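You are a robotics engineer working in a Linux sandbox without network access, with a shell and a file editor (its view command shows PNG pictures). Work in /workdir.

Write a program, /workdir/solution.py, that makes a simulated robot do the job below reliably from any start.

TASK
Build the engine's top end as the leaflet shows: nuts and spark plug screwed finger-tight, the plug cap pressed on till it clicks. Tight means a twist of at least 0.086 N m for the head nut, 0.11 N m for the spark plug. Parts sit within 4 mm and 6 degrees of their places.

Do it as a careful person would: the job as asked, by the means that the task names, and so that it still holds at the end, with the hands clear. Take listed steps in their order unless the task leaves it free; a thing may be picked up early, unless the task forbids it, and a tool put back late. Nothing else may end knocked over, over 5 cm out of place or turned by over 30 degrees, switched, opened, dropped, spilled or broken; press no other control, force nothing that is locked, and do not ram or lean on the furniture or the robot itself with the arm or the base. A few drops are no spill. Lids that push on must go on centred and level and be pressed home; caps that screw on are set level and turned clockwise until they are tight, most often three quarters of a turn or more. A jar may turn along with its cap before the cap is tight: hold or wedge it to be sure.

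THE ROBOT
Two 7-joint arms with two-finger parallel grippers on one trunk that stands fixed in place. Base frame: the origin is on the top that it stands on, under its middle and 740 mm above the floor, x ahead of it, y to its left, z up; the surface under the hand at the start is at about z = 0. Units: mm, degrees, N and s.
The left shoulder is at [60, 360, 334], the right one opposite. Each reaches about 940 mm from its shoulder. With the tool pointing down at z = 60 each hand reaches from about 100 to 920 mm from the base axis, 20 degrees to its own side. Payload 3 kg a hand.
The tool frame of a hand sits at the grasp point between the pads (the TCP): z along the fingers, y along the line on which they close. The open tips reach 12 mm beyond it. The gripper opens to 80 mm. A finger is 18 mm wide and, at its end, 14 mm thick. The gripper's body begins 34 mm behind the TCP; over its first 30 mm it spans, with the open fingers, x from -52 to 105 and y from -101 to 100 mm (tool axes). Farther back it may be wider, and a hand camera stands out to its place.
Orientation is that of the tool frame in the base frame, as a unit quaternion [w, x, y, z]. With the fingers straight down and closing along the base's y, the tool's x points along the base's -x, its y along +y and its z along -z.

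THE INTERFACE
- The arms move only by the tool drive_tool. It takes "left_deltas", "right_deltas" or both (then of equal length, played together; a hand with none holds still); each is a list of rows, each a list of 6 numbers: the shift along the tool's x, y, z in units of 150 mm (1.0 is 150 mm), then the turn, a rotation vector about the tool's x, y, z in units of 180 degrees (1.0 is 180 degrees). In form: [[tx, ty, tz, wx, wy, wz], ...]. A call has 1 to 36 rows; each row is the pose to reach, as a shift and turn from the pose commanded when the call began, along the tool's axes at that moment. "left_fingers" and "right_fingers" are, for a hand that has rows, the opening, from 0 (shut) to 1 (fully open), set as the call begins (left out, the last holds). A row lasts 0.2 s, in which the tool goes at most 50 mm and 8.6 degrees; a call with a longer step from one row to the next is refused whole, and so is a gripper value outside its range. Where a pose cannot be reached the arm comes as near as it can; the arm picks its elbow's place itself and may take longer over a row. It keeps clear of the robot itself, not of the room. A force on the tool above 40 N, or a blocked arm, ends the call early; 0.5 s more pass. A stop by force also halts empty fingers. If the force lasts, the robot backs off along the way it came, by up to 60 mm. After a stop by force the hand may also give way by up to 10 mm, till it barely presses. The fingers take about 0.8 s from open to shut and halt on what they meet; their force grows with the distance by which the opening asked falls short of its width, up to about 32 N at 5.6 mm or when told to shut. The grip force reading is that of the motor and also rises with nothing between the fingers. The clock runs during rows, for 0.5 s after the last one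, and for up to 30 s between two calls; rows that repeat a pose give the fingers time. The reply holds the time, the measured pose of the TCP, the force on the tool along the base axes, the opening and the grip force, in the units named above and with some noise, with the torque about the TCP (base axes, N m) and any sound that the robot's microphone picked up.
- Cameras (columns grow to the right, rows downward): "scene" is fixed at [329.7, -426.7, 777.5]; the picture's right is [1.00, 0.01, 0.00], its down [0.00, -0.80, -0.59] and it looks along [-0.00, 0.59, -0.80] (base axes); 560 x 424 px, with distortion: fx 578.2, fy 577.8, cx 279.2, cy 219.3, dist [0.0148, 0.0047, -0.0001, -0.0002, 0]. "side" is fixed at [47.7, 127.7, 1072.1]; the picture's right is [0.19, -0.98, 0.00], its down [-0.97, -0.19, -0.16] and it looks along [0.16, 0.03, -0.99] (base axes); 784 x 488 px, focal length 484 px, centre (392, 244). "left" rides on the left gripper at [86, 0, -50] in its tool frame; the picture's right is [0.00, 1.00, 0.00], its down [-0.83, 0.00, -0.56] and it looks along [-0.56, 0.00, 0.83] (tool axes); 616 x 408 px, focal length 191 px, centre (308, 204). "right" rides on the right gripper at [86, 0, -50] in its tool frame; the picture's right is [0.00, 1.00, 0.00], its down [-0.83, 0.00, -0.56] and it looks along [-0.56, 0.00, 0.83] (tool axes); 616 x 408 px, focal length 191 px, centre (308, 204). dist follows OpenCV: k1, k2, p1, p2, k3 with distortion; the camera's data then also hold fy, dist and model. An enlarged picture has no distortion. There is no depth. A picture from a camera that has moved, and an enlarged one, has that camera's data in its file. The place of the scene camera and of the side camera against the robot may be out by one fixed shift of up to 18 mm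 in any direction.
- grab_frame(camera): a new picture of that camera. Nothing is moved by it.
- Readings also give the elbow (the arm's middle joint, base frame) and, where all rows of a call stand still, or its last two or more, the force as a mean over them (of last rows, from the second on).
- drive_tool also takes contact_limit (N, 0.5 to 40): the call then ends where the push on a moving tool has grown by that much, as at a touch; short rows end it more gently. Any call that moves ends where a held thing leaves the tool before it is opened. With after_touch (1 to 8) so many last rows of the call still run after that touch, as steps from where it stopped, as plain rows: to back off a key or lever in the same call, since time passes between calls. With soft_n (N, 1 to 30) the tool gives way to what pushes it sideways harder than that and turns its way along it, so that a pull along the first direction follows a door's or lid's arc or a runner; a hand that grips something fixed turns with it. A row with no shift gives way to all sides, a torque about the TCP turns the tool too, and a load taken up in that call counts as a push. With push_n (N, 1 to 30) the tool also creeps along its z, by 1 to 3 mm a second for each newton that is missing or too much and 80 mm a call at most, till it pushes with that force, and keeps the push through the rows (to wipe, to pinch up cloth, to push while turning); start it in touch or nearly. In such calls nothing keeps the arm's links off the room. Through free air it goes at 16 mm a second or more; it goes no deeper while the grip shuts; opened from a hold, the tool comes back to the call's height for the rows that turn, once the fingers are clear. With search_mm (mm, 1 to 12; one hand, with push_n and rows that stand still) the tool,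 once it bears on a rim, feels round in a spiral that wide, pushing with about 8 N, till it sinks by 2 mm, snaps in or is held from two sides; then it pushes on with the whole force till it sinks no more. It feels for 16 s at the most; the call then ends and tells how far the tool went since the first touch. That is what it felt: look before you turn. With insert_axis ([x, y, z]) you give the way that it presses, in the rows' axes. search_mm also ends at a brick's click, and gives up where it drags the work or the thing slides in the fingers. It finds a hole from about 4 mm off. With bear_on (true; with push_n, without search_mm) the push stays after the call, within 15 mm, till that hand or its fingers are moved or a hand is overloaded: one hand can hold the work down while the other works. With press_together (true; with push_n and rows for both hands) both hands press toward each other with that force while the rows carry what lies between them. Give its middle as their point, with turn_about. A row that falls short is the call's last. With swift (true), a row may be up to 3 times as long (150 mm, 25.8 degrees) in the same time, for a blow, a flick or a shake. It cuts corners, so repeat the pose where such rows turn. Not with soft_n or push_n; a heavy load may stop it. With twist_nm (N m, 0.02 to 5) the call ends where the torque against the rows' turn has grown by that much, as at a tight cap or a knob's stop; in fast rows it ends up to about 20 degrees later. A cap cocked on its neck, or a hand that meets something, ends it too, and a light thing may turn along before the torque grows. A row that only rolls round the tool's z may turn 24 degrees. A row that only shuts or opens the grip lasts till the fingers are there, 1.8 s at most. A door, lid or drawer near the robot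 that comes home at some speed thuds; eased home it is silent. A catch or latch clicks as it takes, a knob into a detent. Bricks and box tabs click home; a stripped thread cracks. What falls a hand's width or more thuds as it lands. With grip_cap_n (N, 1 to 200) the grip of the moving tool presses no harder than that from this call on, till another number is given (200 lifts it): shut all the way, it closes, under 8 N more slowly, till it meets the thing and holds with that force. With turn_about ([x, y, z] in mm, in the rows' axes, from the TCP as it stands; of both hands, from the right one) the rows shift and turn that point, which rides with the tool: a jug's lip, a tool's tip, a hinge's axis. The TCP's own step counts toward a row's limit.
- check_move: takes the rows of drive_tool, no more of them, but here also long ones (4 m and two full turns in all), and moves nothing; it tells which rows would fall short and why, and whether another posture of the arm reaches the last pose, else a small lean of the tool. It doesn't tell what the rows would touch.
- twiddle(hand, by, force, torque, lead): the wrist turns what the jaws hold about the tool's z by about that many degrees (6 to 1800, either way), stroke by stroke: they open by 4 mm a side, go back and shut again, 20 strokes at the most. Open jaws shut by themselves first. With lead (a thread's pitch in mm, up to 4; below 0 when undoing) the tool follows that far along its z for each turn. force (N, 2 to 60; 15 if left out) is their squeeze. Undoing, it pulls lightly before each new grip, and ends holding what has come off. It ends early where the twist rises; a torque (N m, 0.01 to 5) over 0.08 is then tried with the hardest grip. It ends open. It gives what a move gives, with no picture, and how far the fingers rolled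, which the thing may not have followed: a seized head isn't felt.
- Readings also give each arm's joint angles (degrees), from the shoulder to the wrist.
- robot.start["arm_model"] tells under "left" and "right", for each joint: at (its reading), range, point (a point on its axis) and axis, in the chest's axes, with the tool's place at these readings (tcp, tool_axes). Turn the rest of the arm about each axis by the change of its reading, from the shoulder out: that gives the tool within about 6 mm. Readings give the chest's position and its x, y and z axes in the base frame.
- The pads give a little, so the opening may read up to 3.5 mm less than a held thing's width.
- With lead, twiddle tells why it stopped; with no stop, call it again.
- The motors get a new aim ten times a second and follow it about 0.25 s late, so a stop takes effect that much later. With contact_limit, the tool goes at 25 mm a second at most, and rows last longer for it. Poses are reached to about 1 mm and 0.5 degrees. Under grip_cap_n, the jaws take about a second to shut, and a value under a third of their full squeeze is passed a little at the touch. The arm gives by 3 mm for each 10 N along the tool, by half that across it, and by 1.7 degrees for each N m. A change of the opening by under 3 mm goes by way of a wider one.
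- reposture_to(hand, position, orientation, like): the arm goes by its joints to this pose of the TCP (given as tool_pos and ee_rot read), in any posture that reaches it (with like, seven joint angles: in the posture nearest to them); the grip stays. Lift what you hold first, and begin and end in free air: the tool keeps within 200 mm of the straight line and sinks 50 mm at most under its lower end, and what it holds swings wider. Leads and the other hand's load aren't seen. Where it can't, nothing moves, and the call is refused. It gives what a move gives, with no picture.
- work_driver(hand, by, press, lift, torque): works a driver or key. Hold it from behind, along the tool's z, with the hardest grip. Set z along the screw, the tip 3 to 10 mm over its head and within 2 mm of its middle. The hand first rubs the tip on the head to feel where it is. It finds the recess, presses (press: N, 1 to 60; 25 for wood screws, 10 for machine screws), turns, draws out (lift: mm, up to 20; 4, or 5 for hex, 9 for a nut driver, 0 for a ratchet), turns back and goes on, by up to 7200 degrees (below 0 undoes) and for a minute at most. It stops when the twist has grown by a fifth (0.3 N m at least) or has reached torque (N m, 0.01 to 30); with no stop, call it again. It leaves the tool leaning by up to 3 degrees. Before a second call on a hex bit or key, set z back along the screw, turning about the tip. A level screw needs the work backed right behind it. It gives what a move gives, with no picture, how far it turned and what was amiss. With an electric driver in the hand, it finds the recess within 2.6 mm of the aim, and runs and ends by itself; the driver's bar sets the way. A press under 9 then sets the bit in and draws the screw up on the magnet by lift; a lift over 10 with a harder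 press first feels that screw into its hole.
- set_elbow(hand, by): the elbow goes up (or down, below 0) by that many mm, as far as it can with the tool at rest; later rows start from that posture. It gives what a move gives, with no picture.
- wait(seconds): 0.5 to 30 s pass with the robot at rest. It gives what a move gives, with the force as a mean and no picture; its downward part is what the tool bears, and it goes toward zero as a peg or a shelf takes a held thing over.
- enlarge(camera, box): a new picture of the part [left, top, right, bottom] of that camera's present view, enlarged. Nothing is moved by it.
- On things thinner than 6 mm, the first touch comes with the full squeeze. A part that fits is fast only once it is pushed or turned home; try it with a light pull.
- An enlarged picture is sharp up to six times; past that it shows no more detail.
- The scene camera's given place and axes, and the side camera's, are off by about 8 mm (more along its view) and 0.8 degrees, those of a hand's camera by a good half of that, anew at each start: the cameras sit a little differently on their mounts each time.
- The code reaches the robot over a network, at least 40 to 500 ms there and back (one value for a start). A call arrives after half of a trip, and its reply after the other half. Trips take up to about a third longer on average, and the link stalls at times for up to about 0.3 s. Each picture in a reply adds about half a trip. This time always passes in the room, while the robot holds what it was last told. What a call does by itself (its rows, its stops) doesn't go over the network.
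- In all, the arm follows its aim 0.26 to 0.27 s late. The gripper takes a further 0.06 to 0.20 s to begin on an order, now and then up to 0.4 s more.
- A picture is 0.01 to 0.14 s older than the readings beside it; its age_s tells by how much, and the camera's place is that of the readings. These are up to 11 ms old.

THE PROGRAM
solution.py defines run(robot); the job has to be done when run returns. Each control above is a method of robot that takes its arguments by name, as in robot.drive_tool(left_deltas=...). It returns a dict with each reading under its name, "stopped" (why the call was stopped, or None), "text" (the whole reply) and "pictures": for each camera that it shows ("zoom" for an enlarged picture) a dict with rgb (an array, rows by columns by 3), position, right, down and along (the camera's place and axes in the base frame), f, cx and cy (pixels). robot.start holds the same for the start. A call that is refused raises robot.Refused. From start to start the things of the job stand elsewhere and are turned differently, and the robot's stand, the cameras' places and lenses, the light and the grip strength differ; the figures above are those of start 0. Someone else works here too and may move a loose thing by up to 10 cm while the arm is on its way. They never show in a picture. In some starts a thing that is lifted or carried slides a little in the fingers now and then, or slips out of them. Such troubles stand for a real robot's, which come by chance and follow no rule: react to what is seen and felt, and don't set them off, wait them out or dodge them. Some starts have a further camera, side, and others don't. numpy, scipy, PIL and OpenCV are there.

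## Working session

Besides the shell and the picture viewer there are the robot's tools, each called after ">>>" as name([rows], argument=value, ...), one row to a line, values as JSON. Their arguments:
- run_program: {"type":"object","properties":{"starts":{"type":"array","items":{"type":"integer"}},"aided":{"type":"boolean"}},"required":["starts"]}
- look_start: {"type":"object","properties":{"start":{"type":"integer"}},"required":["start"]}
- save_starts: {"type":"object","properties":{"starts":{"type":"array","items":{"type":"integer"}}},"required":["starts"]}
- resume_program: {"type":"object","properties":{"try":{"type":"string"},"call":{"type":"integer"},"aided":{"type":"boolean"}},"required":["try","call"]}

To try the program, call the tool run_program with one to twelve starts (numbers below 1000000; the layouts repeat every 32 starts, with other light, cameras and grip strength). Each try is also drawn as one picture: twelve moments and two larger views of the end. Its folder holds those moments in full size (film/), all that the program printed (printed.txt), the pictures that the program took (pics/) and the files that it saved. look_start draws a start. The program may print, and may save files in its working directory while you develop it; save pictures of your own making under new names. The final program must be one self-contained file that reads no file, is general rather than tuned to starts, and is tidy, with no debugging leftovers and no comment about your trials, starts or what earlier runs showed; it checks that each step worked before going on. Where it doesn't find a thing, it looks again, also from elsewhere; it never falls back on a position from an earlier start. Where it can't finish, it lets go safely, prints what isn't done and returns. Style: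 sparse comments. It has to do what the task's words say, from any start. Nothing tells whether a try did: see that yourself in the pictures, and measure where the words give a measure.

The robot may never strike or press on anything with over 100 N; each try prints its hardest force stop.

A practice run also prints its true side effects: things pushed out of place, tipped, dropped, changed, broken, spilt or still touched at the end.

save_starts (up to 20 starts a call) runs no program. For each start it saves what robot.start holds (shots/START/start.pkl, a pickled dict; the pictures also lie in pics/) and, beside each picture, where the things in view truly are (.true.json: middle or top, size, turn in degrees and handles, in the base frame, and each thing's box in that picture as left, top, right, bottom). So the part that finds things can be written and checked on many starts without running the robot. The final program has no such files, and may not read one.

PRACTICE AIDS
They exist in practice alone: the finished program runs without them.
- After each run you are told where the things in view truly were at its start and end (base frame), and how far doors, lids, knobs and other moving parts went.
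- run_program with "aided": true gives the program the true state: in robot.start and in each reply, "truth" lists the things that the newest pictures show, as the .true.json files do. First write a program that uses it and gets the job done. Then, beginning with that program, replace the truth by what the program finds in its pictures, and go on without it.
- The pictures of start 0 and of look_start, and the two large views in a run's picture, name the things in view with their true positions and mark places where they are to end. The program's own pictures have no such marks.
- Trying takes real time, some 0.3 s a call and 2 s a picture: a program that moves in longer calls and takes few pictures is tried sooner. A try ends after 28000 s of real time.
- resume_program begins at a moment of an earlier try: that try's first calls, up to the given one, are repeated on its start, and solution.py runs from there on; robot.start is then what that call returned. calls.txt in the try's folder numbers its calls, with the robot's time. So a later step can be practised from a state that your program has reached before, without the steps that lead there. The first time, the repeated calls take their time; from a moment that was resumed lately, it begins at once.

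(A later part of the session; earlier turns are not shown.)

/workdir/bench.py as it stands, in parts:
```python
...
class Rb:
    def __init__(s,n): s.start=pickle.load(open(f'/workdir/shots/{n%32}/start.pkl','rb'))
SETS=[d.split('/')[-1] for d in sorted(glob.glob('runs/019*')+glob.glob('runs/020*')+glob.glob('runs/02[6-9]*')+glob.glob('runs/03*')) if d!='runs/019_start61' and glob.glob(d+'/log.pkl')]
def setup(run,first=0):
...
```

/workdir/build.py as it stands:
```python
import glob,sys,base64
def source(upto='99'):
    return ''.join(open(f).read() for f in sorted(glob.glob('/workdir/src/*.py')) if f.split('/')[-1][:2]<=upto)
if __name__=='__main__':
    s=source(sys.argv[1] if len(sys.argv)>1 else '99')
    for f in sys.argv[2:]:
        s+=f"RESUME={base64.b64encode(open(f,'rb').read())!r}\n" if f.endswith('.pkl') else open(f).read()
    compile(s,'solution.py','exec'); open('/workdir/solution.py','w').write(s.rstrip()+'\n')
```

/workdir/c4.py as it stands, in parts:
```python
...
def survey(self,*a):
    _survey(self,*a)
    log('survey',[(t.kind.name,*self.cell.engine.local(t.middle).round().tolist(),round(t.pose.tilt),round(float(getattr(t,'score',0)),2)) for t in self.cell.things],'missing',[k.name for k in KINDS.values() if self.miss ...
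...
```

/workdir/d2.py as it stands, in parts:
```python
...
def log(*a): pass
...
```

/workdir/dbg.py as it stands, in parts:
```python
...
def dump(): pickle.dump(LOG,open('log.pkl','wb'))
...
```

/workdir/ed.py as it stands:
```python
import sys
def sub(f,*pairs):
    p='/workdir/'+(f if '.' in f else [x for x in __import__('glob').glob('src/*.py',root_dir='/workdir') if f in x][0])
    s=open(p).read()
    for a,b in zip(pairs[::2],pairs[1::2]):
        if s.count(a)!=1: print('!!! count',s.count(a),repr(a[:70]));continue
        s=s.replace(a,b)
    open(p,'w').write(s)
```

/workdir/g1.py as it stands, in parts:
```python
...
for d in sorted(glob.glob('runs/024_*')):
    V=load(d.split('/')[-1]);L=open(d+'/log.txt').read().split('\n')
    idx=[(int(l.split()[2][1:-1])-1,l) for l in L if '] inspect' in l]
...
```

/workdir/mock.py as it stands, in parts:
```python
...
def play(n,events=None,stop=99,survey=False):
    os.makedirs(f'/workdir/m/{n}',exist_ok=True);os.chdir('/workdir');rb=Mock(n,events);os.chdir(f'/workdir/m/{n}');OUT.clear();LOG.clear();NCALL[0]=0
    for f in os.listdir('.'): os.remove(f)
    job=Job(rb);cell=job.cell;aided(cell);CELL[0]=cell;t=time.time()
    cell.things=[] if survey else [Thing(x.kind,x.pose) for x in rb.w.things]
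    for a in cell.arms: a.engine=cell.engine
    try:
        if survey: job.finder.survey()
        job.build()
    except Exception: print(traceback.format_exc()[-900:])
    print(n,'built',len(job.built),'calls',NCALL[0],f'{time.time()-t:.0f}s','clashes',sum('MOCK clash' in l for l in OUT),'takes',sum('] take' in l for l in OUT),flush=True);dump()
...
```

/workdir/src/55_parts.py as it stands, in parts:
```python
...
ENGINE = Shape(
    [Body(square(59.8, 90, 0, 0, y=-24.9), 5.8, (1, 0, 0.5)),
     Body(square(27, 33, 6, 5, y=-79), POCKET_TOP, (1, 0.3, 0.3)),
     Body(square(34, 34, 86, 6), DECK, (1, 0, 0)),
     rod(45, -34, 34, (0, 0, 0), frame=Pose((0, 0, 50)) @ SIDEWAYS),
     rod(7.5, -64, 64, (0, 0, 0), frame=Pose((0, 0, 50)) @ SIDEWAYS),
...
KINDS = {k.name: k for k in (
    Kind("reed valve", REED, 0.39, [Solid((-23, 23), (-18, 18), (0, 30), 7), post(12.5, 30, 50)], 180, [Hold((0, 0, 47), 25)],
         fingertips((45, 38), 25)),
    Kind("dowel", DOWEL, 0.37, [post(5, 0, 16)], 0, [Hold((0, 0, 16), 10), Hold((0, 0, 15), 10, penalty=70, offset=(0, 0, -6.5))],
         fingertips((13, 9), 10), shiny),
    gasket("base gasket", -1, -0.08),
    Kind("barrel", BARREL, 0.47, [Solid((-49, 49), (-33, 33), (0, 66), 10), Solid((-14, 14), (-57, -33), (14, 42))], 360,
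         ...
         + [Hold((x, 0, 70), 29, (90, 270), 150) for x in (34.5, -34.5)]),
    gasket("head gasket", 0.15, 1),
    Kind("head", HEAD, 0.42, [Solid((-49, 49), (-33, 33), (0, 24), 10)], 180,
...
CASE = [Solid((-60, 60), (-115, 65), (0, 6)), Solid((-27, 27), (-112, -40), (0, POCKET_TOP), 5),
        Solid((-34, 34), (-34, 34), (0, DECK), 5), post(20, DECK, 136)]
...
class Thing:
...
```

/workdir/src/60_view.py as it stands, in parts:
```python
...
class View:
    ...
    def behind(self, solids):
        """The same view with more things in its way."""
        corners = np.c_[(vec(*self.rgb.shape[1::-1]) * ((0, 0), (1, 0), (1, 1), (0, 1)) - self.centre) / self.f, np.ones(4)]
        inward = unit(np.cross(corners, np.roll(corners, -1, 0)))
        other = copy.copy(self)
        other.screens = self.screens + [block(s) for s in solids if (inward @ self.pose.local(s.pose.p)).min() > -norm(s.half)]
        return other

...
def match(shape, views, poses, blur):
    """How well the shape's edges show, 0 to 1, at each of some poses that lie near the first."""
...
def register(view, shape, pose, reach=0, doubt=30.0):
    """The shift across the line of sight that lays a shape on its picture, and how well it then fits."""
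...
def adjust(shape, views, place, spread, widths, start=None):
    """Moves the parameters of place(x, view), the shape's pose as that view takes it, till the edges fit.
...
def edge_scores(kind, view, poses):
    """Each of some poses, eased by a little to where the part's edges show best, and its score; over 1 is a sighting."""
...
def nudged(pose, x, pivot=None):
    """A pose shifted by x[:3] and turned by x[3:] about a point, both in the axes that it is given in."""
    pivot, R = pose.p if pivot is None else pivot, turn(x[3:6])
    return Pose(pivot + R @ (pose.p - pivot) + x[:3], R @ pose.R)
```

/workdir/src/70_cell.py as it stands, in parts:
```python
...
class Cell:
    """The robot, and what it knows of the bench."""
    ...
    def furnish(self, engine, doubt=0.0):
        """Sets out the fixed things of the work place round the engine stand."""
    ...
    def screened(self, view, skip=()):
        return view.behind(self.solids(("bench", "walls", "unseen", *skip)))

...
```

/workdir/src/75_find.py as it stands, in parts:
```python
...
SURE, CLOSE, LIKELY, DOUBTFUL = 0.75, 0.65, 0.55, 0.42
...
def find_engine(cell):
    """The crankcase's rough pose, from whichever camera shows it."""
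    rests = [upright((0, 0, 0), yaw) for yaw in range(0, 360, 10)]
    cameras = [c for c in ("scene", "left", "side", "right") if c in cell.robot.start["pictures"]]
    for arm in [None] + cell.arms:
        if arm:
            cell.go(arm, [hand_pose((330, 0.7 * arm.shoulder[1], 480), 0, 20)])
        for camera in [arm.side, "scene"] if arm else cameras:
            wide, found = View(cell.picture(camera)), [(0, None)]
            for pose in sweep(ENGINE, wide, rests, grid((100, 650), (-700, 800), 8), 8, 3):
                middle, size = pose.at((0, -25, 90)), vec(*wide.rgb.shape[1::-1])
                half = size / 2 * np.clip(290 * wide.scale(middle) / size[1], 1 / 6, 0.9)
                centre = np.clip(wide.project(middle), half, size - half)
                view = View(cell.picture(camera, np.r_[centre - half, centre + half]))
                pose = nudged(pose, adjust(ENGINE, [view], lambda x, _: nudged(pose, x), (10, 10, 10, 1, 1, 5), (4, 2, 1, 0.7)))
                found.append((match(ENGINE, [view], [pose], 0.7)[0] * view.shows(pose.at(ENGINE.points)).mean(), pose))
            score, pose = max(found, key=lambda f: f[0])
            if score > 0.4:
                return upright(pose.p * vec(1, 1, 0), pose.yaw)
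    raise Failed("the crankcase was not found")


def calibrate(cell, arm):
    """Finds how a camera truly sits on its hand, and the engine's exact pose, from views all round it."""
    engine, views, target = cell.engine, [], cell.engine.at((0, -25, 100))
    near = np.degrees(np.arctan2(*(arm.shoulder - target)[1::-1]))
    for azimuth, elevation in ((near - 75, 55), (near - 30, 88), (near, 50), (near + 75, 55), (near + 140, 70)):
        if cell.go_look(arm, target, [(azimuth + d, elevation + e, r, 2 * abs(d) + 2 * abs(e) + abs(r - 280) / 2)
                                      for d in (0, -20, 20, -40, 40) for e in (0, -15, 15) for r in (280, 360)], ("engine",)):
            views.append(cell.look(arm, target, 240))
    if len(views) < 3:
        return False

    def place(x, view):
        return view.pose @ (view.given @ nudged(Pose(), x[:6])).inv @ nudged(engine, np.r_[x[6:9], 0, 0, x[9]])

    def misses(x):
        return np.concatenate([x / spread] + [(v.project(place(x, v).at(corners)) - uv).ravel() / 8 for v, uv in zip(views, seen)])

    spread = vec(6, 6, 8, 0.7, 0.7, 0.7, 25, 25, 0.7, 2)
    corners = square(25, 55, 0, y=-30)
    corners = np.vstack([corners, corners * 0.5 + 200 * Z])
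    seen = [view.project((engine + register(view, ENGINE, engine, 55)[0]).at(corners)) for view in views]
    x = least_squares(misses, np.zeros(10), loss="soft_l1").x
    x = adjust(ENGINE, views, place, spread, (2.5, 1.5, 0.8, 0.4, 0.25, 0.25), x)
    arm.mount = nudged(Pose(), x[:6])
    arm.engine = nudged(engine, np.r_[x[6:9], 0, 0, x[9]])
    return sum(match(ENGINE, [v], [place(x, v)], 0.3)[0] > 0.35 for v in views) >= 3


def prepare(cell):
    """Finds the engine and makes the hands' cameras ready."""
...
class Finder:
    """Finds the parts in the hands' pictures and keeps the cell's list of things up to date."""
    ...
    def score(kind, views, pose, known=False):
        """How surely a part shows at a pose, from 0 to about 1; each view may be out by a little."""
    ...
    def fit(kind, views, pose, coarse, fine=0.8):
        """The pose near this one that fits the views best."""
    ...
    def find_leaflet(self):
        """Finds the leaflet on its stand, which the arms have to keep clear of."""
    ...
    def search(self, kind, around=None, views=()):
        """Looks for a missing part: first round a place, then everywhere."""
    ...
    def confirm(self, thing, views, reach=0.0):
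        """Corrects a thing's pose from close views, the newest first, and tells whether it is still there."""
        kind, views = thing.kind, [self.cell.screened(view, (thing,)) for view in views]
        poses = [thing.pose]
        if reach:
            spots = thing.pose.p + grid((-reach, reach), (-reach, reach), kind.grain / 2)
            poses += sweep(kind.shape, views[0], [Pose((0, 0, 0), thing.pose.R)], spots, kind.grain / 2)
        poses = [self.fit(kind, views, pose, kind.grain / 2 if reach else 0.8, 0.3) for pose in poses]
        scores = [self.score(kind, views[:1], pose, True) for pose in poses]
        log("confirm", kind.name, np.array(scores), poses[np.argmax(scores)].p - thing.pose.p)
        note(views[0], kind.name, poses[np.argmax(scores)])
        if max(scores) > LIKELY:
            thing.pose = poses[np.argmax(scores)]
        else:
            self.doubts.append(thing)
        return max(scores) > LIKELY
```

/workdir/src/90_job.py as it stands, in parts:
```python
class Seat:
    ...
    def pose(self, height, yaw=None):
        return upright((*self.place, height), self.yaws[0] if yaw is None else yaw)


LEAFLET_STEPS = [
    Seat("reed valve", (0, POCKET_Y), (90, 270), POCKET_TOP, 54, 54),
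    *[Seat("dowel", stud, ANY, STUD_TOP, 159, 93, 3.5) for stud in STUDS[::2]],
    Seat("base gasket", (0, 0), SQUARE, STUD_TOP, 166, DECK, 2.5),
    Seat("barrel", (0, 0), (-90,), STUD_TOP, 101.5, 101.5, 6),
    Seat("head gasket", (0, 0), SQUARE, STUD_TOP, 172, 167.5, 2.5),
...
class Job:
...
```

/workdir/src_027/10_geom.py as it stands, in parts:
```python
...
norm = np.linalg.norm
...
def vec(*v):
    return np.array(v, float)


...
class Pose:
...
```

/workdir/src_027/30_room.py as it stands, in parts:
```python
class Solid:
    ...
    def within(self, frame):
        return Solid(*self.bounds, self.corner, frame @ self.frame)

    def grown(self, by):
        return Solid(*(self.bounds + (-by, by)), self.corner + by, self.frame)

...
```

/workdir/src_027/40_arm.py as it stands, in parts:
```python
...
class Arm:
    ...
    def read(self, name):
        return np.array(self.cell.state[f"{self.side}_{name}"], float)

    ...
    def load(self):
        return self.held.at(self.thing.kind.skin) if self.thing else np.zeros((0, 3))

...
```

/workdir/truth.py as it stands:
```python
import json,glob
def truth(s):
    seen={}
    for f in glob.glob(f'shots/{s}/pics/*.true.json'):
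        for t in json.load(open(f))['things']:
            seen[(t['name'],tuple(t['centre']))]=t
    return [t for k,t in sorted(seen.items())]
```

```bash
cd /workdir; cat > t13.py <<'E'
from bench import *
S={}
def add(k,v,tag): S.setdefault(k,[]).append((v,tag))
for run in [r for r in sorted(glob.glob('runs/02[67]*')) if glob.glob(r+'/log.pkl')][int(sys.argv[1])::2]:
    V=load(run[5:]);n=int(run.split('start')[1]);cell=Cell(Rb(n));F=Finder(cell)
    L=open(run+'/log.txt').read().split('\n');last=None
    E=[v.rec['E'] for v in V if 'E' in v.rec][-1];cell.furnish(Pose(*E))
    for i,v in enumerate(V[:10]):
        if v.rec['tag']=='' and 'engine' not in v.rec:
            sh,f=register(v,ENGINE,cell.engine,20);add('calib',f,(n,i));v.fields={}
    for l in L:
        m=re.match(r'\[\d+ \d+s p(\d+)\] (confirm|in hand|host|inspect) (.*)',l)
        if not m: continue
        i=int(m[1])-1
        if i>=len(V): continue
        v=V[i];what=m[2]
        if what=='confirm':
            old=max(map(float,re.search(r'\[(.*?)\]',m[3])[1].split()))
            hover=bool(v.rec['items']);name,p,R=(v if hover else V[i-1]).rec['items'][0 if hover else -1];k=KINDS[name];P=Pose(p,R)
            if old<.7 or P.tilt>5: continue
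            cell.things=[Thing(KINDS[a],Pose(b,c)) for a,b,c in v.rec['things'] if norm(b-p)>12];w=cell.screened(v)
            P=F.fit(k,[w]+([] if hover else [cell.screened(V[i-1])]),P,.8,.3);add(('hover' if hover else 'grip',name),F.score(k,[w],P,True),(n,i))
            Q=P+vec(14,9,0)*(1+k.size/40);Q=F.fit(k,[w],Q,k.grain/2,.3);add(('absent',name),F.score(k,[w],Q,True),(n,i))
            if name=='nut' and hover: d=KINDS['dowel'];add(('dowel on nut',''),F.score(d,[w],F.fit(d,[w],P,.8,.3),True),(n,i))
            if name=='dowel' and hover: d=KINDS['nut'];add(('nut on dowel',''),F.score(d,[w],F.fit(d,[w],P,.8,.3),True),(n,i))
        elif what=='in hand':
            name,p,R=v.rec['items'][0];k=KINDS[name];P=Pose(p,R)
            x=adjust(k.shape,[v],lambda x,_:nudged(P,x),(1,1,1,2,2,2),(.8,.4,.25,.2));add((what,name),match(k.shape,[v],[nudged(P,x)],.3)[0]/k.usual,(n,i))
        elif what=='inspect':
            name,p,R=v.rec['items'][0];k=KINDS[name];P=Pose(p,R)
            if name in('dowel','base gasket','head gasket'): continue
            w=v.behind([s.grown(-0.3).within(cell.engine) for s in CASE[1:4]]+[s.within(cell.engine@x.pose(x.rest)) for x in LEAFLET_STEPS[:[y.kind.name for y in LEAFLET_STEPS].index(name)] for s in x.kind.solids])
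            sc=edge_scores(k,w,[P+Z*h for h in (0,4,8,14,25)])[1];add((what,name),sc[0],(n,i));add((what+' off',name),sc[1:].max(),(n,i))
        if i>1: V[i-2].fields={}
pickle.dump(S,open(f'S{sys.argv[1]}.pkl','wb'))
E
export OMP_NUM_THREADS=1; (timeout 550 python3 t13.py 0 &) ; timeout 550 python3 t13.py 1; sleep 8; cat > t14.py <<'E'
import pickle,numpy as np
S=pickle.load(open('S0.pkl','rb'))
for k,v in pickle.load(open('S1.pkl','rb')).items(): S.setdefault(k,[]).extend(v)
for k in sorted(S,key=str):
    v=sorted(S[k]);print(k,len(v),np.percentile([x[0] for x in v],(0,10,50,90,100)).round(2),v[0][1],v[1][1] if len(v)>1 else '',v[-1][1])
E
python3 t14.py
```

```text
Traceback (most recent call last):
  File "/workdir/t14.py", line 2, in <module>
    S=pickle.load(open('S0.pkl','rb'))
                  ~~~~^^^^^^^^^^^^^^^
FileNotFoundError: [Errno 2] No such file or directory: 'S0.pkl'
```

```bash
cd /workdir; ls -la S*.pkl t13.py; export OMP_NUM_THREADS=1; ps aux | grep t13 | head; python3 t14.py
```

```text
-rw-r--r-- 1 agent agent 12061 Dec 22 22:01 S0.pkl
-rw-r--r-- 1 agent agent  9146 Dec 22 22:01 S1.pkl
-rw-r--r-- 1 agent agent  2534 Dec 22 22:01 t13.py
agent    19744  0.0  0.0   4320  2664 ?        S    22:01   0:00 grep t13
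('absent', 'barrel') 15 [-0.03 -0.01  0.03  0.1   0.1 ] (147, 68) (134, 35) (131, 34)
('absent', 'base gasket') 10 [-0.08 -0.04 -0.    0.01  0.01] (130, 26) (134, 29) (149, 25)
('absent', 'dowel') 27 [-0.2  -0.05 -0.01  0.08  0.18] (131, 25) (131, 22) (134, 25)
('absent', 'head gasket') 10 [-0.04 -0.04 -0.03 -0.02 -0.02] (130, 33) (103, 43) (131, 38)
('absent', 'head') 12 [-0.04 -0.04 -0.01  0.03  0.07] (149, 38) (134, 44) (131, 41)
('absent', 'nut') 44 [-0.09 -0.04  0.    0.07  0.3 ] (149, 55) (149, 51) (130, 42)
('absent', 'plug cap') 8 [-0.06 -0.03  0.01  0.08  0.21] (130, 62) (130, 61) (149, 64)
('absent', 'reed valve') 19 [-0.06 -0.02  0.03  0.08  0.11] (149, 13) (103, 13) (147, 8)
('absent', 'spark plug') 10 [-0.03 -0.02  0.    0.01  0.05] (149, 59) (103, 67) (149, 60)
('dowel on nut', '') 22 [0.32 0.35 0.46 0.61 0.84] (103, 63) (103, 55) (140, 16)
('grip', 'barrel') 7 [0.73 0.74 0.8  0.81 0.81] (149, 30) (134, 36) (131, 34)
('grip', 'base gasket') 5 [0.72 0.73 0.82 0.89 0.9 ] (149, 26) (103, 31) (131, 30)
('grip', 'dowel') 13 [0.9  0.94 1.12 1.2  1.21] (134, 20) (145, 25) (128, 18)
('grip', 'head gasket') 5 [0.71 0.71 0.71 0.74 0.74] (131, 38) (134, 40) (149, 34)
('grip', 'head') 5 [0.65 0.67 0.71 0.74 0.74] (131, 42) (103, 48) (130, 38)
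('grip', 'nut') 22 [0.   0.61 0.81 0.87 0.9 ] (140, 14) (140, 17) (134, 61)
('grip', 'plug cap') 4 [0.73 0.73 0.77 0.81 0.82] (149, 64) (130, 62) (134, 70)
('grip', 'reed valve') 9 [0.61 0.63 0.67 0.73 0.75] (130, 14) (147, 9) (149, 14)
('grip', 'spark plug') 5 [0.37 0.46 0.71 0.77 0.77] (103, 68) (134, 66) (131, 72)
('hover', 'barrel') 8 [0.89 0.93 1.07 1.1  1.11] (147, 67) (130, 29) (134, 32)
('hover', 'base gasket') 5 [0.93 0.93 0.94 1.01 1.04] (130, 25) (149, 25) (131, 29)
('hover', 'dowel') 14 [0.78 0.82 0.99 1.1  1.12] (131, 25) (134, 19) (140, 23)
('hover', 'head gasket') 5 [0.77 0.78 0.79 0.8  0.8 ] (130, 33) (131, 37) (103, 43)
('hover', 'head') 7 [0.9  0.93 0.97 1.03 1.03] (149, 38) (103, 47) (134, 14)
('hover', 'nut') 22 [0.81 0.86 0.94 1.06 1.09] (131, 45) (103, 55) (140, 16)
('hover', 'plug cap') 4 [0.77 0.78 0.81 0.84 0.85] (149, 63) (130, 61) (131, 75)
('hover', 'reed valve') 10 [0.79 0.9  0.97 1.04 1.04] (147, 8) (145, 20) (103, 13)
('hover', 'spark plug') 5 [0.81 0.85 0.96 1.04 1.07] (130, 57) (103, 67) (149, 59)
('in hand', 'barrel') 6 [0.93 0.93 0.96 1.   1.01] (131, 35) (149, 31) (103, 41)
('in hand', 'base gasket') 5 [0.75 0.79 0.89 0.92 0.92] (134, 30) (103, 32) (130, 27)
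('in hand', 'dowel') 15 [0.21 0.87 1.   1.1  1.11] (147, 79) (134, 26) (134, 21)
('in hand', 'head gasket') 5 [0.71 0.72 0.79 0.81 0.82] (134, 41) (130, 35) (149, 35)
('in hand', 'head') 5 [0.73 0.77 0.84 0.86 0.88] (131, 43) (130, 39) (134, 45)
('in hand', 'nut') 21 [0.89 0.94 1.01 1.11 1.22] (149, 48) (131, 59) (149, 56)
('in hand', 'plug cap') 4 [0.84 0.86 0.9  0.94 0.95] (131, 77) (149, 65) (130, 63)
('in hand', 'reed valve') 10 [0.87 0.91 1.02 1.07 1.07] (130, 15) (145, 22) (103, 15)
('in hand', 'spark plug') 5 [0.71 0.71 0.77 0.8  0.81] (149, 61) (134, 67) (130, 59)
('inspect off', 'barrel') 7 [0.14 0.16 0.26 0.35 0.35] (103, 37) (103, 36) (149, 32)
('inspect off', 'head') 5 [0.84 0.84 0.95 1.13 1.25] (130, 40) (131, 44) (149, 41)
('inspect off', 'nut') 23 [0.34 0.56 0.69 0.85 0.91] (134, 54) (103, 66) (149, 53)
('inspect off', 'plug cap') 4 [0.57 0.58 0.61 0.66 0.68] (131, 78) (134, 72) (149, 66)
('inspect off', 'reed valve') 47 [-0.05  0.01  0.12  0.91  1.15] (153, 30) (153, 40) (145, 23)
('inspect off', 'spark plug') 4 [0.84 0.84 0.91 0.99 1.  ] (131, 74) (134, 68) (149, 62)
('inspect', 'barrel') 7 [0.06 0.09 1.39 1.62 1.67] (103, 37) (103, 36) (134, 38)
('inspect', 'head') 5 [1.52 1.54 1.6  1.74 1.83] (131, 44) (130, 40) (149, 41)
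('inspect', 'nut') 23 [1.22 1.42 1.64 1.75 1.81] (131, 52) (134, 54) (149, 53)
('inspect', 'plug cap') 4 [1.44 1.44 1.46 1.52 1.55] (130, 64) (134, 72) (149, 66)
('inspect', 'reed valve') 47 [0.05 0.11 0.21 1.87 2.11] (137, 44) (153, 40) (149, 16)
('inspect', 'spark plug') 4 [1.21 1.26 1.44 1.77 1.89] (131, 74) (130, 60) (134, 68)
('nut on dowel', '') 14 [0.12 0.15 0.3  0.39 0.41] (131, 25) (149, 17) (140, 23)
calib 105 [0.14 0.2  0.33 0.44 0.52] (153, 7) (153, 9) (134, 5)
```

```bash
cd /workdir; cat > e7.py <<'E'
from ed import sub
sub('75_','''            if score > 0.4:
''','''            log("engine", camera, [round(f[0], 2) for f in found], pose and pose.p)
            if score > 0.22:
''','''    return sum(match(ENGINE, [v], [place(x, v)], 0.3)[0] > 0.35 for v in views) >= 3''','''    log("calibrated", x, np.array([match(ENGINE, [v], [place(x, v)], 0.3)[0] for v in views]))
    return sum(match(ENGINE, [v], [place(x, v)], 0.3)[0] > 0.28 for v in views) >= 3''',
'''        if max(scores) > LIKELY:
            thing.pose = poses[np.argmax(scores)]
        else:
            self.doubts.append(thing)
        return max(scores) > LIKELY''','''        if max(scores) < (LIKELY if reach else DOUBTFUL):
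            self.doubts.append(thing)
            return False
        thing.pose = poses[np.argmax(scores)]
        return True''')
sub('95_','''        job.finder.survey()''','''        job.finder.find_leaflet()
        job.finder.survey()''')
sub('c4.py','''            job.finder.survey()''','''            job.finder.find_leaflet()
            job.finder.survey()''')
sub('mock.py','if survey: job.finder.survey()','if survey: job.finder.find_leaflet();job.finder.survey()')
E
python3 e7.py; cat > c5.py <<'E'
def run(robot):
    job=Job(robot);cell=job.cell
    try:
        prepare(cell)
        log('ready',[a.side for a in cell.ready],cell.engine.p,cell.engine.yaw)
        job.finder.find_leaflet()
        job.finder.survey()
        log('EXTRA')
        cell.wanted+=['dowel','nut','spark plug','plug cap','reed valve']
        job.finder.survey(rounds=1)
    except Failed as e: log('STOPPED',e);print(e)
    except Exception: log(traceback.format_exc());print(traceback.format_exc()[-250:])
    finally: dump()
    print(f'real {time.time()-T0:.0f} cpu {time.process_time():.0f}')
E
python3 build.py 99 dbg.py c5.py; OMP_NUM_THREADS=1 timeout 500 python3 - <<'E'
import sys
sys.argv=['x']
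exec(open('/workdir/mock.py').read())
play(2,survey=True)
print('\n'.join(l for l in OUT if 'leaflet' in l or 'examined' in l or 'survey' in l))
E
```

```text
2 built 13 calls 554 85s clashes 14 takes 13
```

```bash
cd /workdir; grep -E "leaflet|examined|survey|clash|found" m/2/log.txt | cut -c1-260 | head -50
```

```text
[24 24s p4] found barrel 1.04 [ 83.19 153.39  32.39] 0.00 None
[24 24s p4] found head 0.97 [ 37.58 289.75  11.95] 0.00 None
[24 24s p4] found base gasket 0.97 [-75.48 245.73  18.77] 0.00 None
[24 24s p4] found head gasket 0.99 [-75.6  144.94  19.21] 0.00 None
[24 24s p4] found spark plug 0.87 [  17.72 -222.24   36.58] 0.00 None
[24 24s p4] found reed valve 0.99 [-243.63 -343.98   24.87] 0.00 None
[24 24s p4] found plug cap 0.83 [ 105.12 -116.19   24.77] 0.00 None
[24 24s p4] found nut 0.83 [ -95.78 -129.23    8.45] 0.00 None
[24 24s p4] found nut 0.79 [ -84.03 -385.4     8.48] 0.00 None
[24 24s p4] found nut 0.78 [-127.58 -352.66    8.52] 0.00 None
[24 24s p4] found nut 0.76 [-158.73 -101.91    8.43] 0.00 None
[24 24s p4] found dowel 0.90 [-111.48  -14.16    8.12] 0.00 None
[24 24s p4] found dowel 0.78 [ 99.72 -62.27   8.14] 0.00 None
[54 53s p7] MOCK clash drive left 10.37 -3.88 [319.78  69.85 130.08]
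[55 54s p7] MOCK clash drive left 10.37 -4.34 [319.78  69.85 128.88]
[56 55s p7] MOCK clash drive left 10.37 -4.80 [319.78  69.85 127.68]
[57 56s p7] MOCK clash drive left 10.37 -5.25 [319.78  69.85 126.48]
[58 57s p7] MOCK clash drive left 10.37 -5.71 [319.78  69.85 125.28]
[59 58s p7] MOCK clash drive left 10.37 -6.16 [319.78  69.85 124.08]
[60 59s p7] MOCK clash drive left 10.37 -6.62 [319.78  69.85 122.88]
[61 60s p7] MOCK clash drive left 10.37 -7.08 [319.78  69.85 121.68]
[62 61s p7] MOCK clash drive left 10.37 -10.11 [319.78  69.85 113.68]
[63 62s p7] MOCK clash drive left 9.19 -15.01 [319.78  69.85 100.59]
[64 63s p7] MOCK clash drive left 9.19 -15.01 [319.78  69.85 100.59]
[65 64s p7] MOCK clash drive left 9.19 -15.01 [319.78  69.85 100.59]
[66 65s p7] MOCK clash drive left 9.19 -15.01 [319.78  69.85 100.59]
[67 66s p7] MOCK clash drive left 0.76 -15.91 [319.77  69.86  98.14]
```

```bash
cd /workdir; cat src/20_kin.py src/40_arm.py; grep -E "take" m/2/log.txt | head -3
```

```text
class Chain:
    """Kinematics of one seven-joint arm, from the model that the robot gives."""

    def __init__(self, model, chest):
        self.zero, self.limits = np.array(model["at"]), np.array(model["range"])
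        self.points, self.axes = chest.at(model["point"]), unit(np.array(model["axis"]) @ chest.R.T)
        self.home = chest @ Pose(model["tcp"], Rotation.from_matrix(np.array(model["tool_axes"]).T).as_matrix())
        shoulder, _, upper, elbow, wrist, _, flange = self.points
        a = self.axes
        fore = a[4] * np.sign(dot(a[4], elbow - wrist))
        tool, plate = self.home.R[:, 2], a[5] * np.sign(a[0, 2])
        balls = [(1, shoulder + k * a[1], 66) for k in (-62, 0, 62)]
        balls += [(2, shoulder + k * (upper - shoulder), 64) for k in (0.35, 0.55, 0.75)]
        balls += [(3, elbow + k * a[3], 62) for k in (-66, 0, 66)]
        balls += [(4, wrist + k * fore, 58) for k in (330, 280, 225)]
        balls += [(4, wrist + k * fore + s * plate, r)
                  for k, s, r in ((170, 50, 48), (115, 75, 40), (60, 82, 42), (0, 82, 50))]
        balls += [(5, wrist, 54), (5, flange - 107 * tool, 52), (5, flange - 140 * tool, 50), (5, flange - 60 * tool, 50)]
        balls += [(6, flange - 20 * tool, 50)]
        self.link = np.array([b[0] for b in balls])
        self.centres = np.array([b[1] for b in balls])
        self.radii = np.array([b[2] for b in balls], float)

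    def frames(self, q):
        q = np.atleast_2d(q)
        R, t, out = np.eye(3), np.zeros(3), []
        for k in range(7):
            step = turn(self.axes[k], q[:, k] - self.zero[k])
            t = t + (R @ (self.points[k] - step @ self.points[k])[..., None])[..., 0]
            R = R @ step
            out.append((R, t))
        return np.stack([R for R, _ in out], 1), np.stack([t for _, t in out], 1)

    def tool(self, q):
        R, t = self.frames(q)
        return [Pose(b, a) @ self.home for a, b in zip(R[:, 6], t[:, 6])]

    def balls(self, q):
        R, t = self.frames(q)
        return np.einsum("nkij,kj->nki", R[:, self.link], self.centres) + t[:, self.link]

    @staticmethod
    def _angle(axis, u, v):
        return np.degrees(np.arctan2(np.cross(u, v) @ axis, dot(u, v) - (u @ axis) * (v @ axis)))

    def _two_angles(self, a, b, u, v, side):
        """The turns about the square axes b, then a, that take u to v."""
        u, v = np.broadcast_arrays(unit(u), unit(v))
        with np.errstate(invalid="ignore"):
            mid = np.outer(v @ a, a) + np.outer(u @ b, b)
            mid += np.outer(side * np.sqrt(1 - dot(mid, mid)), np.cross(a, b))
        return self._angle(a, mid, v), self._angle(b, u, mid)

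    def postures(self, pose, rolls=None, margin=4.0):
        """All joint angles that reach a pose, for a range of angles of the last joint."""
        a, zero = self.axes, self.zero
        shoulder, elbow, wrist = self.points[[0, 3, 4]]
        if rolls is None:
            rolls = np.arange(self.limits[6, 0] + margin + 1, self.limits[6, 1] - margin, 4.0)
        q7, s5, s1 = [g.ravel() for g in np.meshgrid(rolls, (-1, 1), (-1, 1))]
        goal, back = pose @ self.home.inv, turn(a[6], zero[6] - q7)
        R = goal.R @ back
        t = goal.at(self.points[6] - back @ self.points[6])
        span = norm(R @ wrist + t - shoulder, axis=1)
        u, v = wrist - elbow, shoulder - elbow
        with np.errstate(invalid="ignore"):
            bend = np.degrees(np.arccos((u @ u + v @ v - span ** 2) / (2 * norm(u) * norm(v))))
        straight = self._angle(a[3], u, v)
        d4 = straight - np.sign(straight) * bend
        R4 = turn(a[3], np.nan_to_num(d4))
        seen = np.einsum("nji,nj->ni", R, shoulder - t) - wrist
        d5, d6 = self._two_angles(a[4], a[5], seen, v @ R4 + elbow - wrist, s5)
        R3 = R @ (R4 @ turn(a[4], np.nan_to_num(d5)) @ turn(a[5], np.nan_to_num(d6))).transpose(0, 2, 1)
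        d1, d2 = self._two_angles(a[0], a[1], a[2], R3 @ a[2], s1)
        rest = (turn(a[0], np.nan_to_num(d1)) @ turn(a[1], np.nan_to_num(d2))).transpose(0, 2, 1) @ R3
        d3 = self._angle(a[2], a[3], rest @ a[3])
        middle = self.limits.mean(1)
        q = middle + wrap(np.c_[d1, d2, d3, d4, d5, d6, q7 - zero[6]] + zero - middle)
        return q[(q > self.limits[:, 0] + margin).all(1) & (q < self.limits[:, 1] - margin).all(1)]


WEIGHT = vec(1, 1, 1, 0.8, 0.5, 0.5, 0.25)


class Arm:
    """One arm with its hand and camera: plans round the room's solids and moves."""

    def __init__(self, cell, side):
        self.cell, self.side = cell, side
        start = cell.state
        self.chain = Chain(start["arm_model"][side], Pose(start["chest position"], np.array(start["chest axes"]).T))
        self.shoulder = self.chain.points[0]
        self.base = arm_base(self.shoulder)
        self.core = self.base + [post(92, -95, 330).within(Pose(self.shoulder))]
        self.thing, self.held, self.width = None, Pose(), 0.0
        self.mount, self.tare = Pose(), np.zeros(3)
        self.other = None
        self.aim = self.pose

    def read(self, name):
        return np.array(self.cell.state[f"{self.side}_{name}"], float)

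    @property
    def q(self):
        return self.read("joint angles")

    @property
    def pose(self):
        return Pose(self.read("tool_pos"), Rotation.from_quat(np.roll(self.read("ee_rot"), -1)).as_matrix())

    @property
    def opening(self):
        return float(self.read("grip_width"))

    @property
    def force(self):
        return self.read("wrist_force") - self.tare

    @property
    def carried(self):
        return self.pose @ self.held

    @property
    def load(self):
        return self.held.at(self.thing.kind.skin) if self.thing else np.zeros((0, 3))

    def links(self, more=0.0):
        sizes = 0.9 * self.chain.radii + more
        return [post(r, -r, r).within(Pose(c)) for c, r in zip(self.chain.balls(self.q)[0], sizes)]

    def solids(self):
        return self.base + self.links(20) + [s.grown(15).within(self.pose) for s in HAND + fingers(self.opening)]

    def check_hold(self, reply):
        if self.thing and (self.opening < 0.5 * self.width or "left the tool" in (reply["stopped"] or "")):
            raise Failed(f"the {self.thing.kind.name} slipped out of the fingers")

    def link_gap(self, Q, with_other=True):
        """Room round the links, and between the hand and its own arm, for each posture."""
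        c = self.chain
        R, t = c.frames(Q)
        balls = np.einsum("nkij,kj->nki", R[:, c.link], c.centres) + t[:, c.link]
        hand = np.einsum("nij,kj->nki", R[:, 6], c.home.at(HAND_HULL[::2])) + t[:, 6, None]
        moving, outer, inner, fore = c.link > 1, c.link > 4, c.link < 3, c.link == 4
        room = self.cell.solids() + (self.other.solids() if with_other else self.other.core)
        best = np.minimum(gap(room, balls[:, moving], c.radii[moving]), gap(self.base, balls[:, c.link > 3], c.radii[c.link > 3]))
        apart = norm(balls[:, outer, None] - balls[:, None, inner], axis=-1) - c.radii[outer, None] - c.radii[inner]
        best = np.minimum(best, apart.min((1, 2)) + 12)
        for links, slack in ((inner, 0), (fore, 22)):
            apart = norm(hand[:, :, None] - balls[:, None, links], axis=-1) - c.radii[links]
            best = np.minimum(best, apart.min((1, 2)) + slack)
        return best

    def hand_gap(self, poses, points, skip=(), with_other=True):
        room = self.cell.solids(skip) + self.base + (self.other.solids() if with_other else self.other.core)
        return gap(room, np.array([p.at(points) for p in poses]))

    def cost(self, Q, near):
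        limits = self.chain.limits
        edge = np.minimum(Q - limits[:, 0], limits[:, 1] - Q)
        return (0.3 * norm((Q - near) * WEIGHT, axis=1) + 0.5 * abs(Q[:, 2]) + 0.2 * abs(Q[:, 4])
                + 2 * np.maximum(25 - edge, 0).sum(1))

    def follow(self, q, poses):
        """The postures that a straight move through the poses leads to, or None."""
        path = [q]
        for a, b in zip(poses, poses[1:]):
            spin = rotvec(a.R.T @ b.R)
            n = int(max(norm(a.p - b.p) / 30, norm(spin) / 10)) + 1
            for k in range(1, n + 1):
                Q = self.chain.postures(a.toward(b, k / n), path[-1][6] + np.arange(-20, 21.0), margin=3)
                step = norm(Q - path[-1], axis=1)
                if not len(Q) or step.min() > 32:
                    return None
                path.append(Q[step.argmin()])

    def posture(self, poses, with_other=True, need=8.0):
        """The best posture at the first pose from which the arm can go straight through the others, and its cost."""
        Q = self.chain.postures(poses[-1])
        Q = Q[(abs(Q[:, 0]) < 150) & (abs(Q[:, 2]) < 100)]
        if not len(Q):
            return None
        room = self.link_gap(Q, with_other)
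        cost = self.cost(Q, self.q) + (60 - room) + 5 * np.maximum(20 - room, 0)
        for k in [k for k in np.argsort(cost) if room[k] >= need][:12:2]:
            path = self.follow(Q[k], poses[::-1])
            if path is not None and self.link_gap(path, with_other).min() >= need:
                return path[-1], cost[k]
        return None

    def route(self, goal):
        """Postures to pass on the way to a goal posture."""
        shell = np.vstack([HAND_HULL, finger_skin(self.opening, 30), self.load])

        def room(Q):
            return np.minimum(self.link_gap(Q), self.hand_gap(self.chain.tool(Q), shell) - 8)

        start = self.q
        need = min(14.0, room(np.array([start, goal])).min() - 2)

        def free(a, b):
            share = np.linspace(0, 1, int(abs((b - a) * WEIGHT).max() / 2.5) + 2)[:, None]
            ends = np.minimum(share, 1 - share)[:, 0] * norm((b - a) * WEIGHT)
            return (room(a + share * (b - a)) >= np.minimum(need + ends / 2, 14)).all()

        if free(start, goal):
            return [goal]
        rng = np.random.default_rng(len(self.cell.solids()))
        trees = [[[start]], [[goal]]]
        for k in range(500):
            mine, theirs = trees[k % 2], trees[1 - k % 2]
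            root = mine[rng.integers(len(mine))]
            q = root[-1] + rng.uniform(0, 0.6) * (theirs[0][0] - root[-1]) + rng.normal(0, 12 + k / 25, 7)
            q = np.clip(q, self.chain.limits[:, 0] + 8, self.chain.limits[:, 1] - 8)
            if room(q[None])[0] < 14 or not free(root[-1], q):
                continue
            mine.append(root + [q])
            for branch in sorted(theirs, key=lambda b: norm((b[-1] - q) * WEIGHT))[:2]:
                if free(q, branch[-1]):
                    path = mine[-1] + branch[::-1]
                    return (path[::-1] if k % 2 else path)[1:]
        raise Failed(f"no free way for the {self.side} arm")

    def travel(self, goal):
        for stop in self.route(goal):
            n = int(abs((stop - self.q) * WEIGHT).max() / 35) + 1
            for q in np.linspace(self.q, stop, n + 1)[1:]:
                pose = self.chain.tool(q)[0]
                try:
                    reply = self.cell.call("reposture_to", hand=self.side, position=pose.p.tolist(), like=q.tolist(),
                                           orientation=np.roll(Rotation.from_matrix(pose.R).as_quat(), 1).tolist())
                    self.aim = self.pose if reply["stopped"] else pose
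                except Failed:
                    reply = self.glide(self.chain.tool(np.linspace(self.q, q, 80)))
                self.check_hold(reply)
                if reply["stopped"]:
                    raise Failed(f"the {self.side} arm was stopped: {reply['stopped']}")

    def glide(self, poses):
        """Drives the tool along a close row of poses."""
        length = np.cumsum([max(norm(a.p - b.p) / 30, norm(rotvec(a.R.T @ b.R)) / 5) for a, b in zip([self.aim] + poses, poses)])
        stops = [poses[k] for k in np.flatnonzero(np.diff(length // 1, append=np.inf))]
        for k in range(0, len(stops), 20):
            reply = self.drive([self.row(pose) for pose in stops[k:k + 20]])
            if reply["stopped"] or norm(self.pose.p - stops[k:k + 20][-1].p) > 20:
                raise Failed(f"the {self.side} arm does not get to {poses[-1].p.round()}")
        return reply

    def row(self, pose):
        return np.r_[self.aim.local(pose.p), rotvec(self.aim.R.T @ pose.R).round(3)]

    def drive(self, rows, opening=None, **options):
        """Plays rows (mm, degrees) and keeps track of the pose that the robot then aims at."""
        rows = np.array(rows, float)
        options[f"{self.side}_deltas"] = (rows / vec(150, 150, 150, 180, 180, 180)).tolist()
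        if opening is not None:
            options[f"{self.side}_fingers"] = float(np.clip(opening / 80, 0, 1))
        reply = self.cell.call("drive_tool", **options)
        start, self.aim = self.aim, self.aim @ Pose(rows[-1, :3], turn(rows[-1, 3:]))
        if "row's line" in (reply["stopped"] or "") and not rows[-1, 3:].any():
            way = unit(self.aim.p - start.p)
            self.aim = start + way * (way @ (self.pose.p - start.p))
        elif reply["stopped"] or "out of reach" in reply["text"] or "push_n" in options:
            self.aim = self.pose
        self.check_hold(reply)
        return reply

    def move(self, goal, step=25.0, hold=0, **options):
        """Goes straight to a pose, by so many mm a row."""
        whole = self.row(goal)
        n = min(int(max(norm(whole[:3]) / step, norm(whole[3:]) / 7)) + 1, 36 - hold)
        return self.drive([whole * min(k / n, 1) for k in range(1, n + hold + 1)], **options)

    def reach(self, goal, step=25.0):
        self.move(goal, step, hold=1)
        if norm(self.pose.p - goal.p) > 8:
            raise Failed(f"the {self.side} hand fell short of {goal.p.round()}")

    def shift(self, by, step=25.0, **options):
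        return self.move(self.aim + by, step, **options)

    def weigh(self):
        """Takes the force that the tool feels now, in free air, as zero."""
        self.drive(np.zeros((4, 6)))
        self.tare = self.read("mean force")

    def grip(self, opening, **options):
        return self.drive(np.zeros((1, 6)), opening, **options)


[24 24s p4] take reed valve left 10.00 [ 0.  0. 47.] 39 [-243.63 -343.98   -0.13] 0.00
[77 77s p8] take dowel right 0.00 [ 0.  0. 16.] 24 [-111.48  -14.16    0.12] 0.00
[116 116s p12] take dowel left 20.00 [ 2.19  0.39 21.11] 24 [ 99.72 -62.27   0.14] 0.00
```

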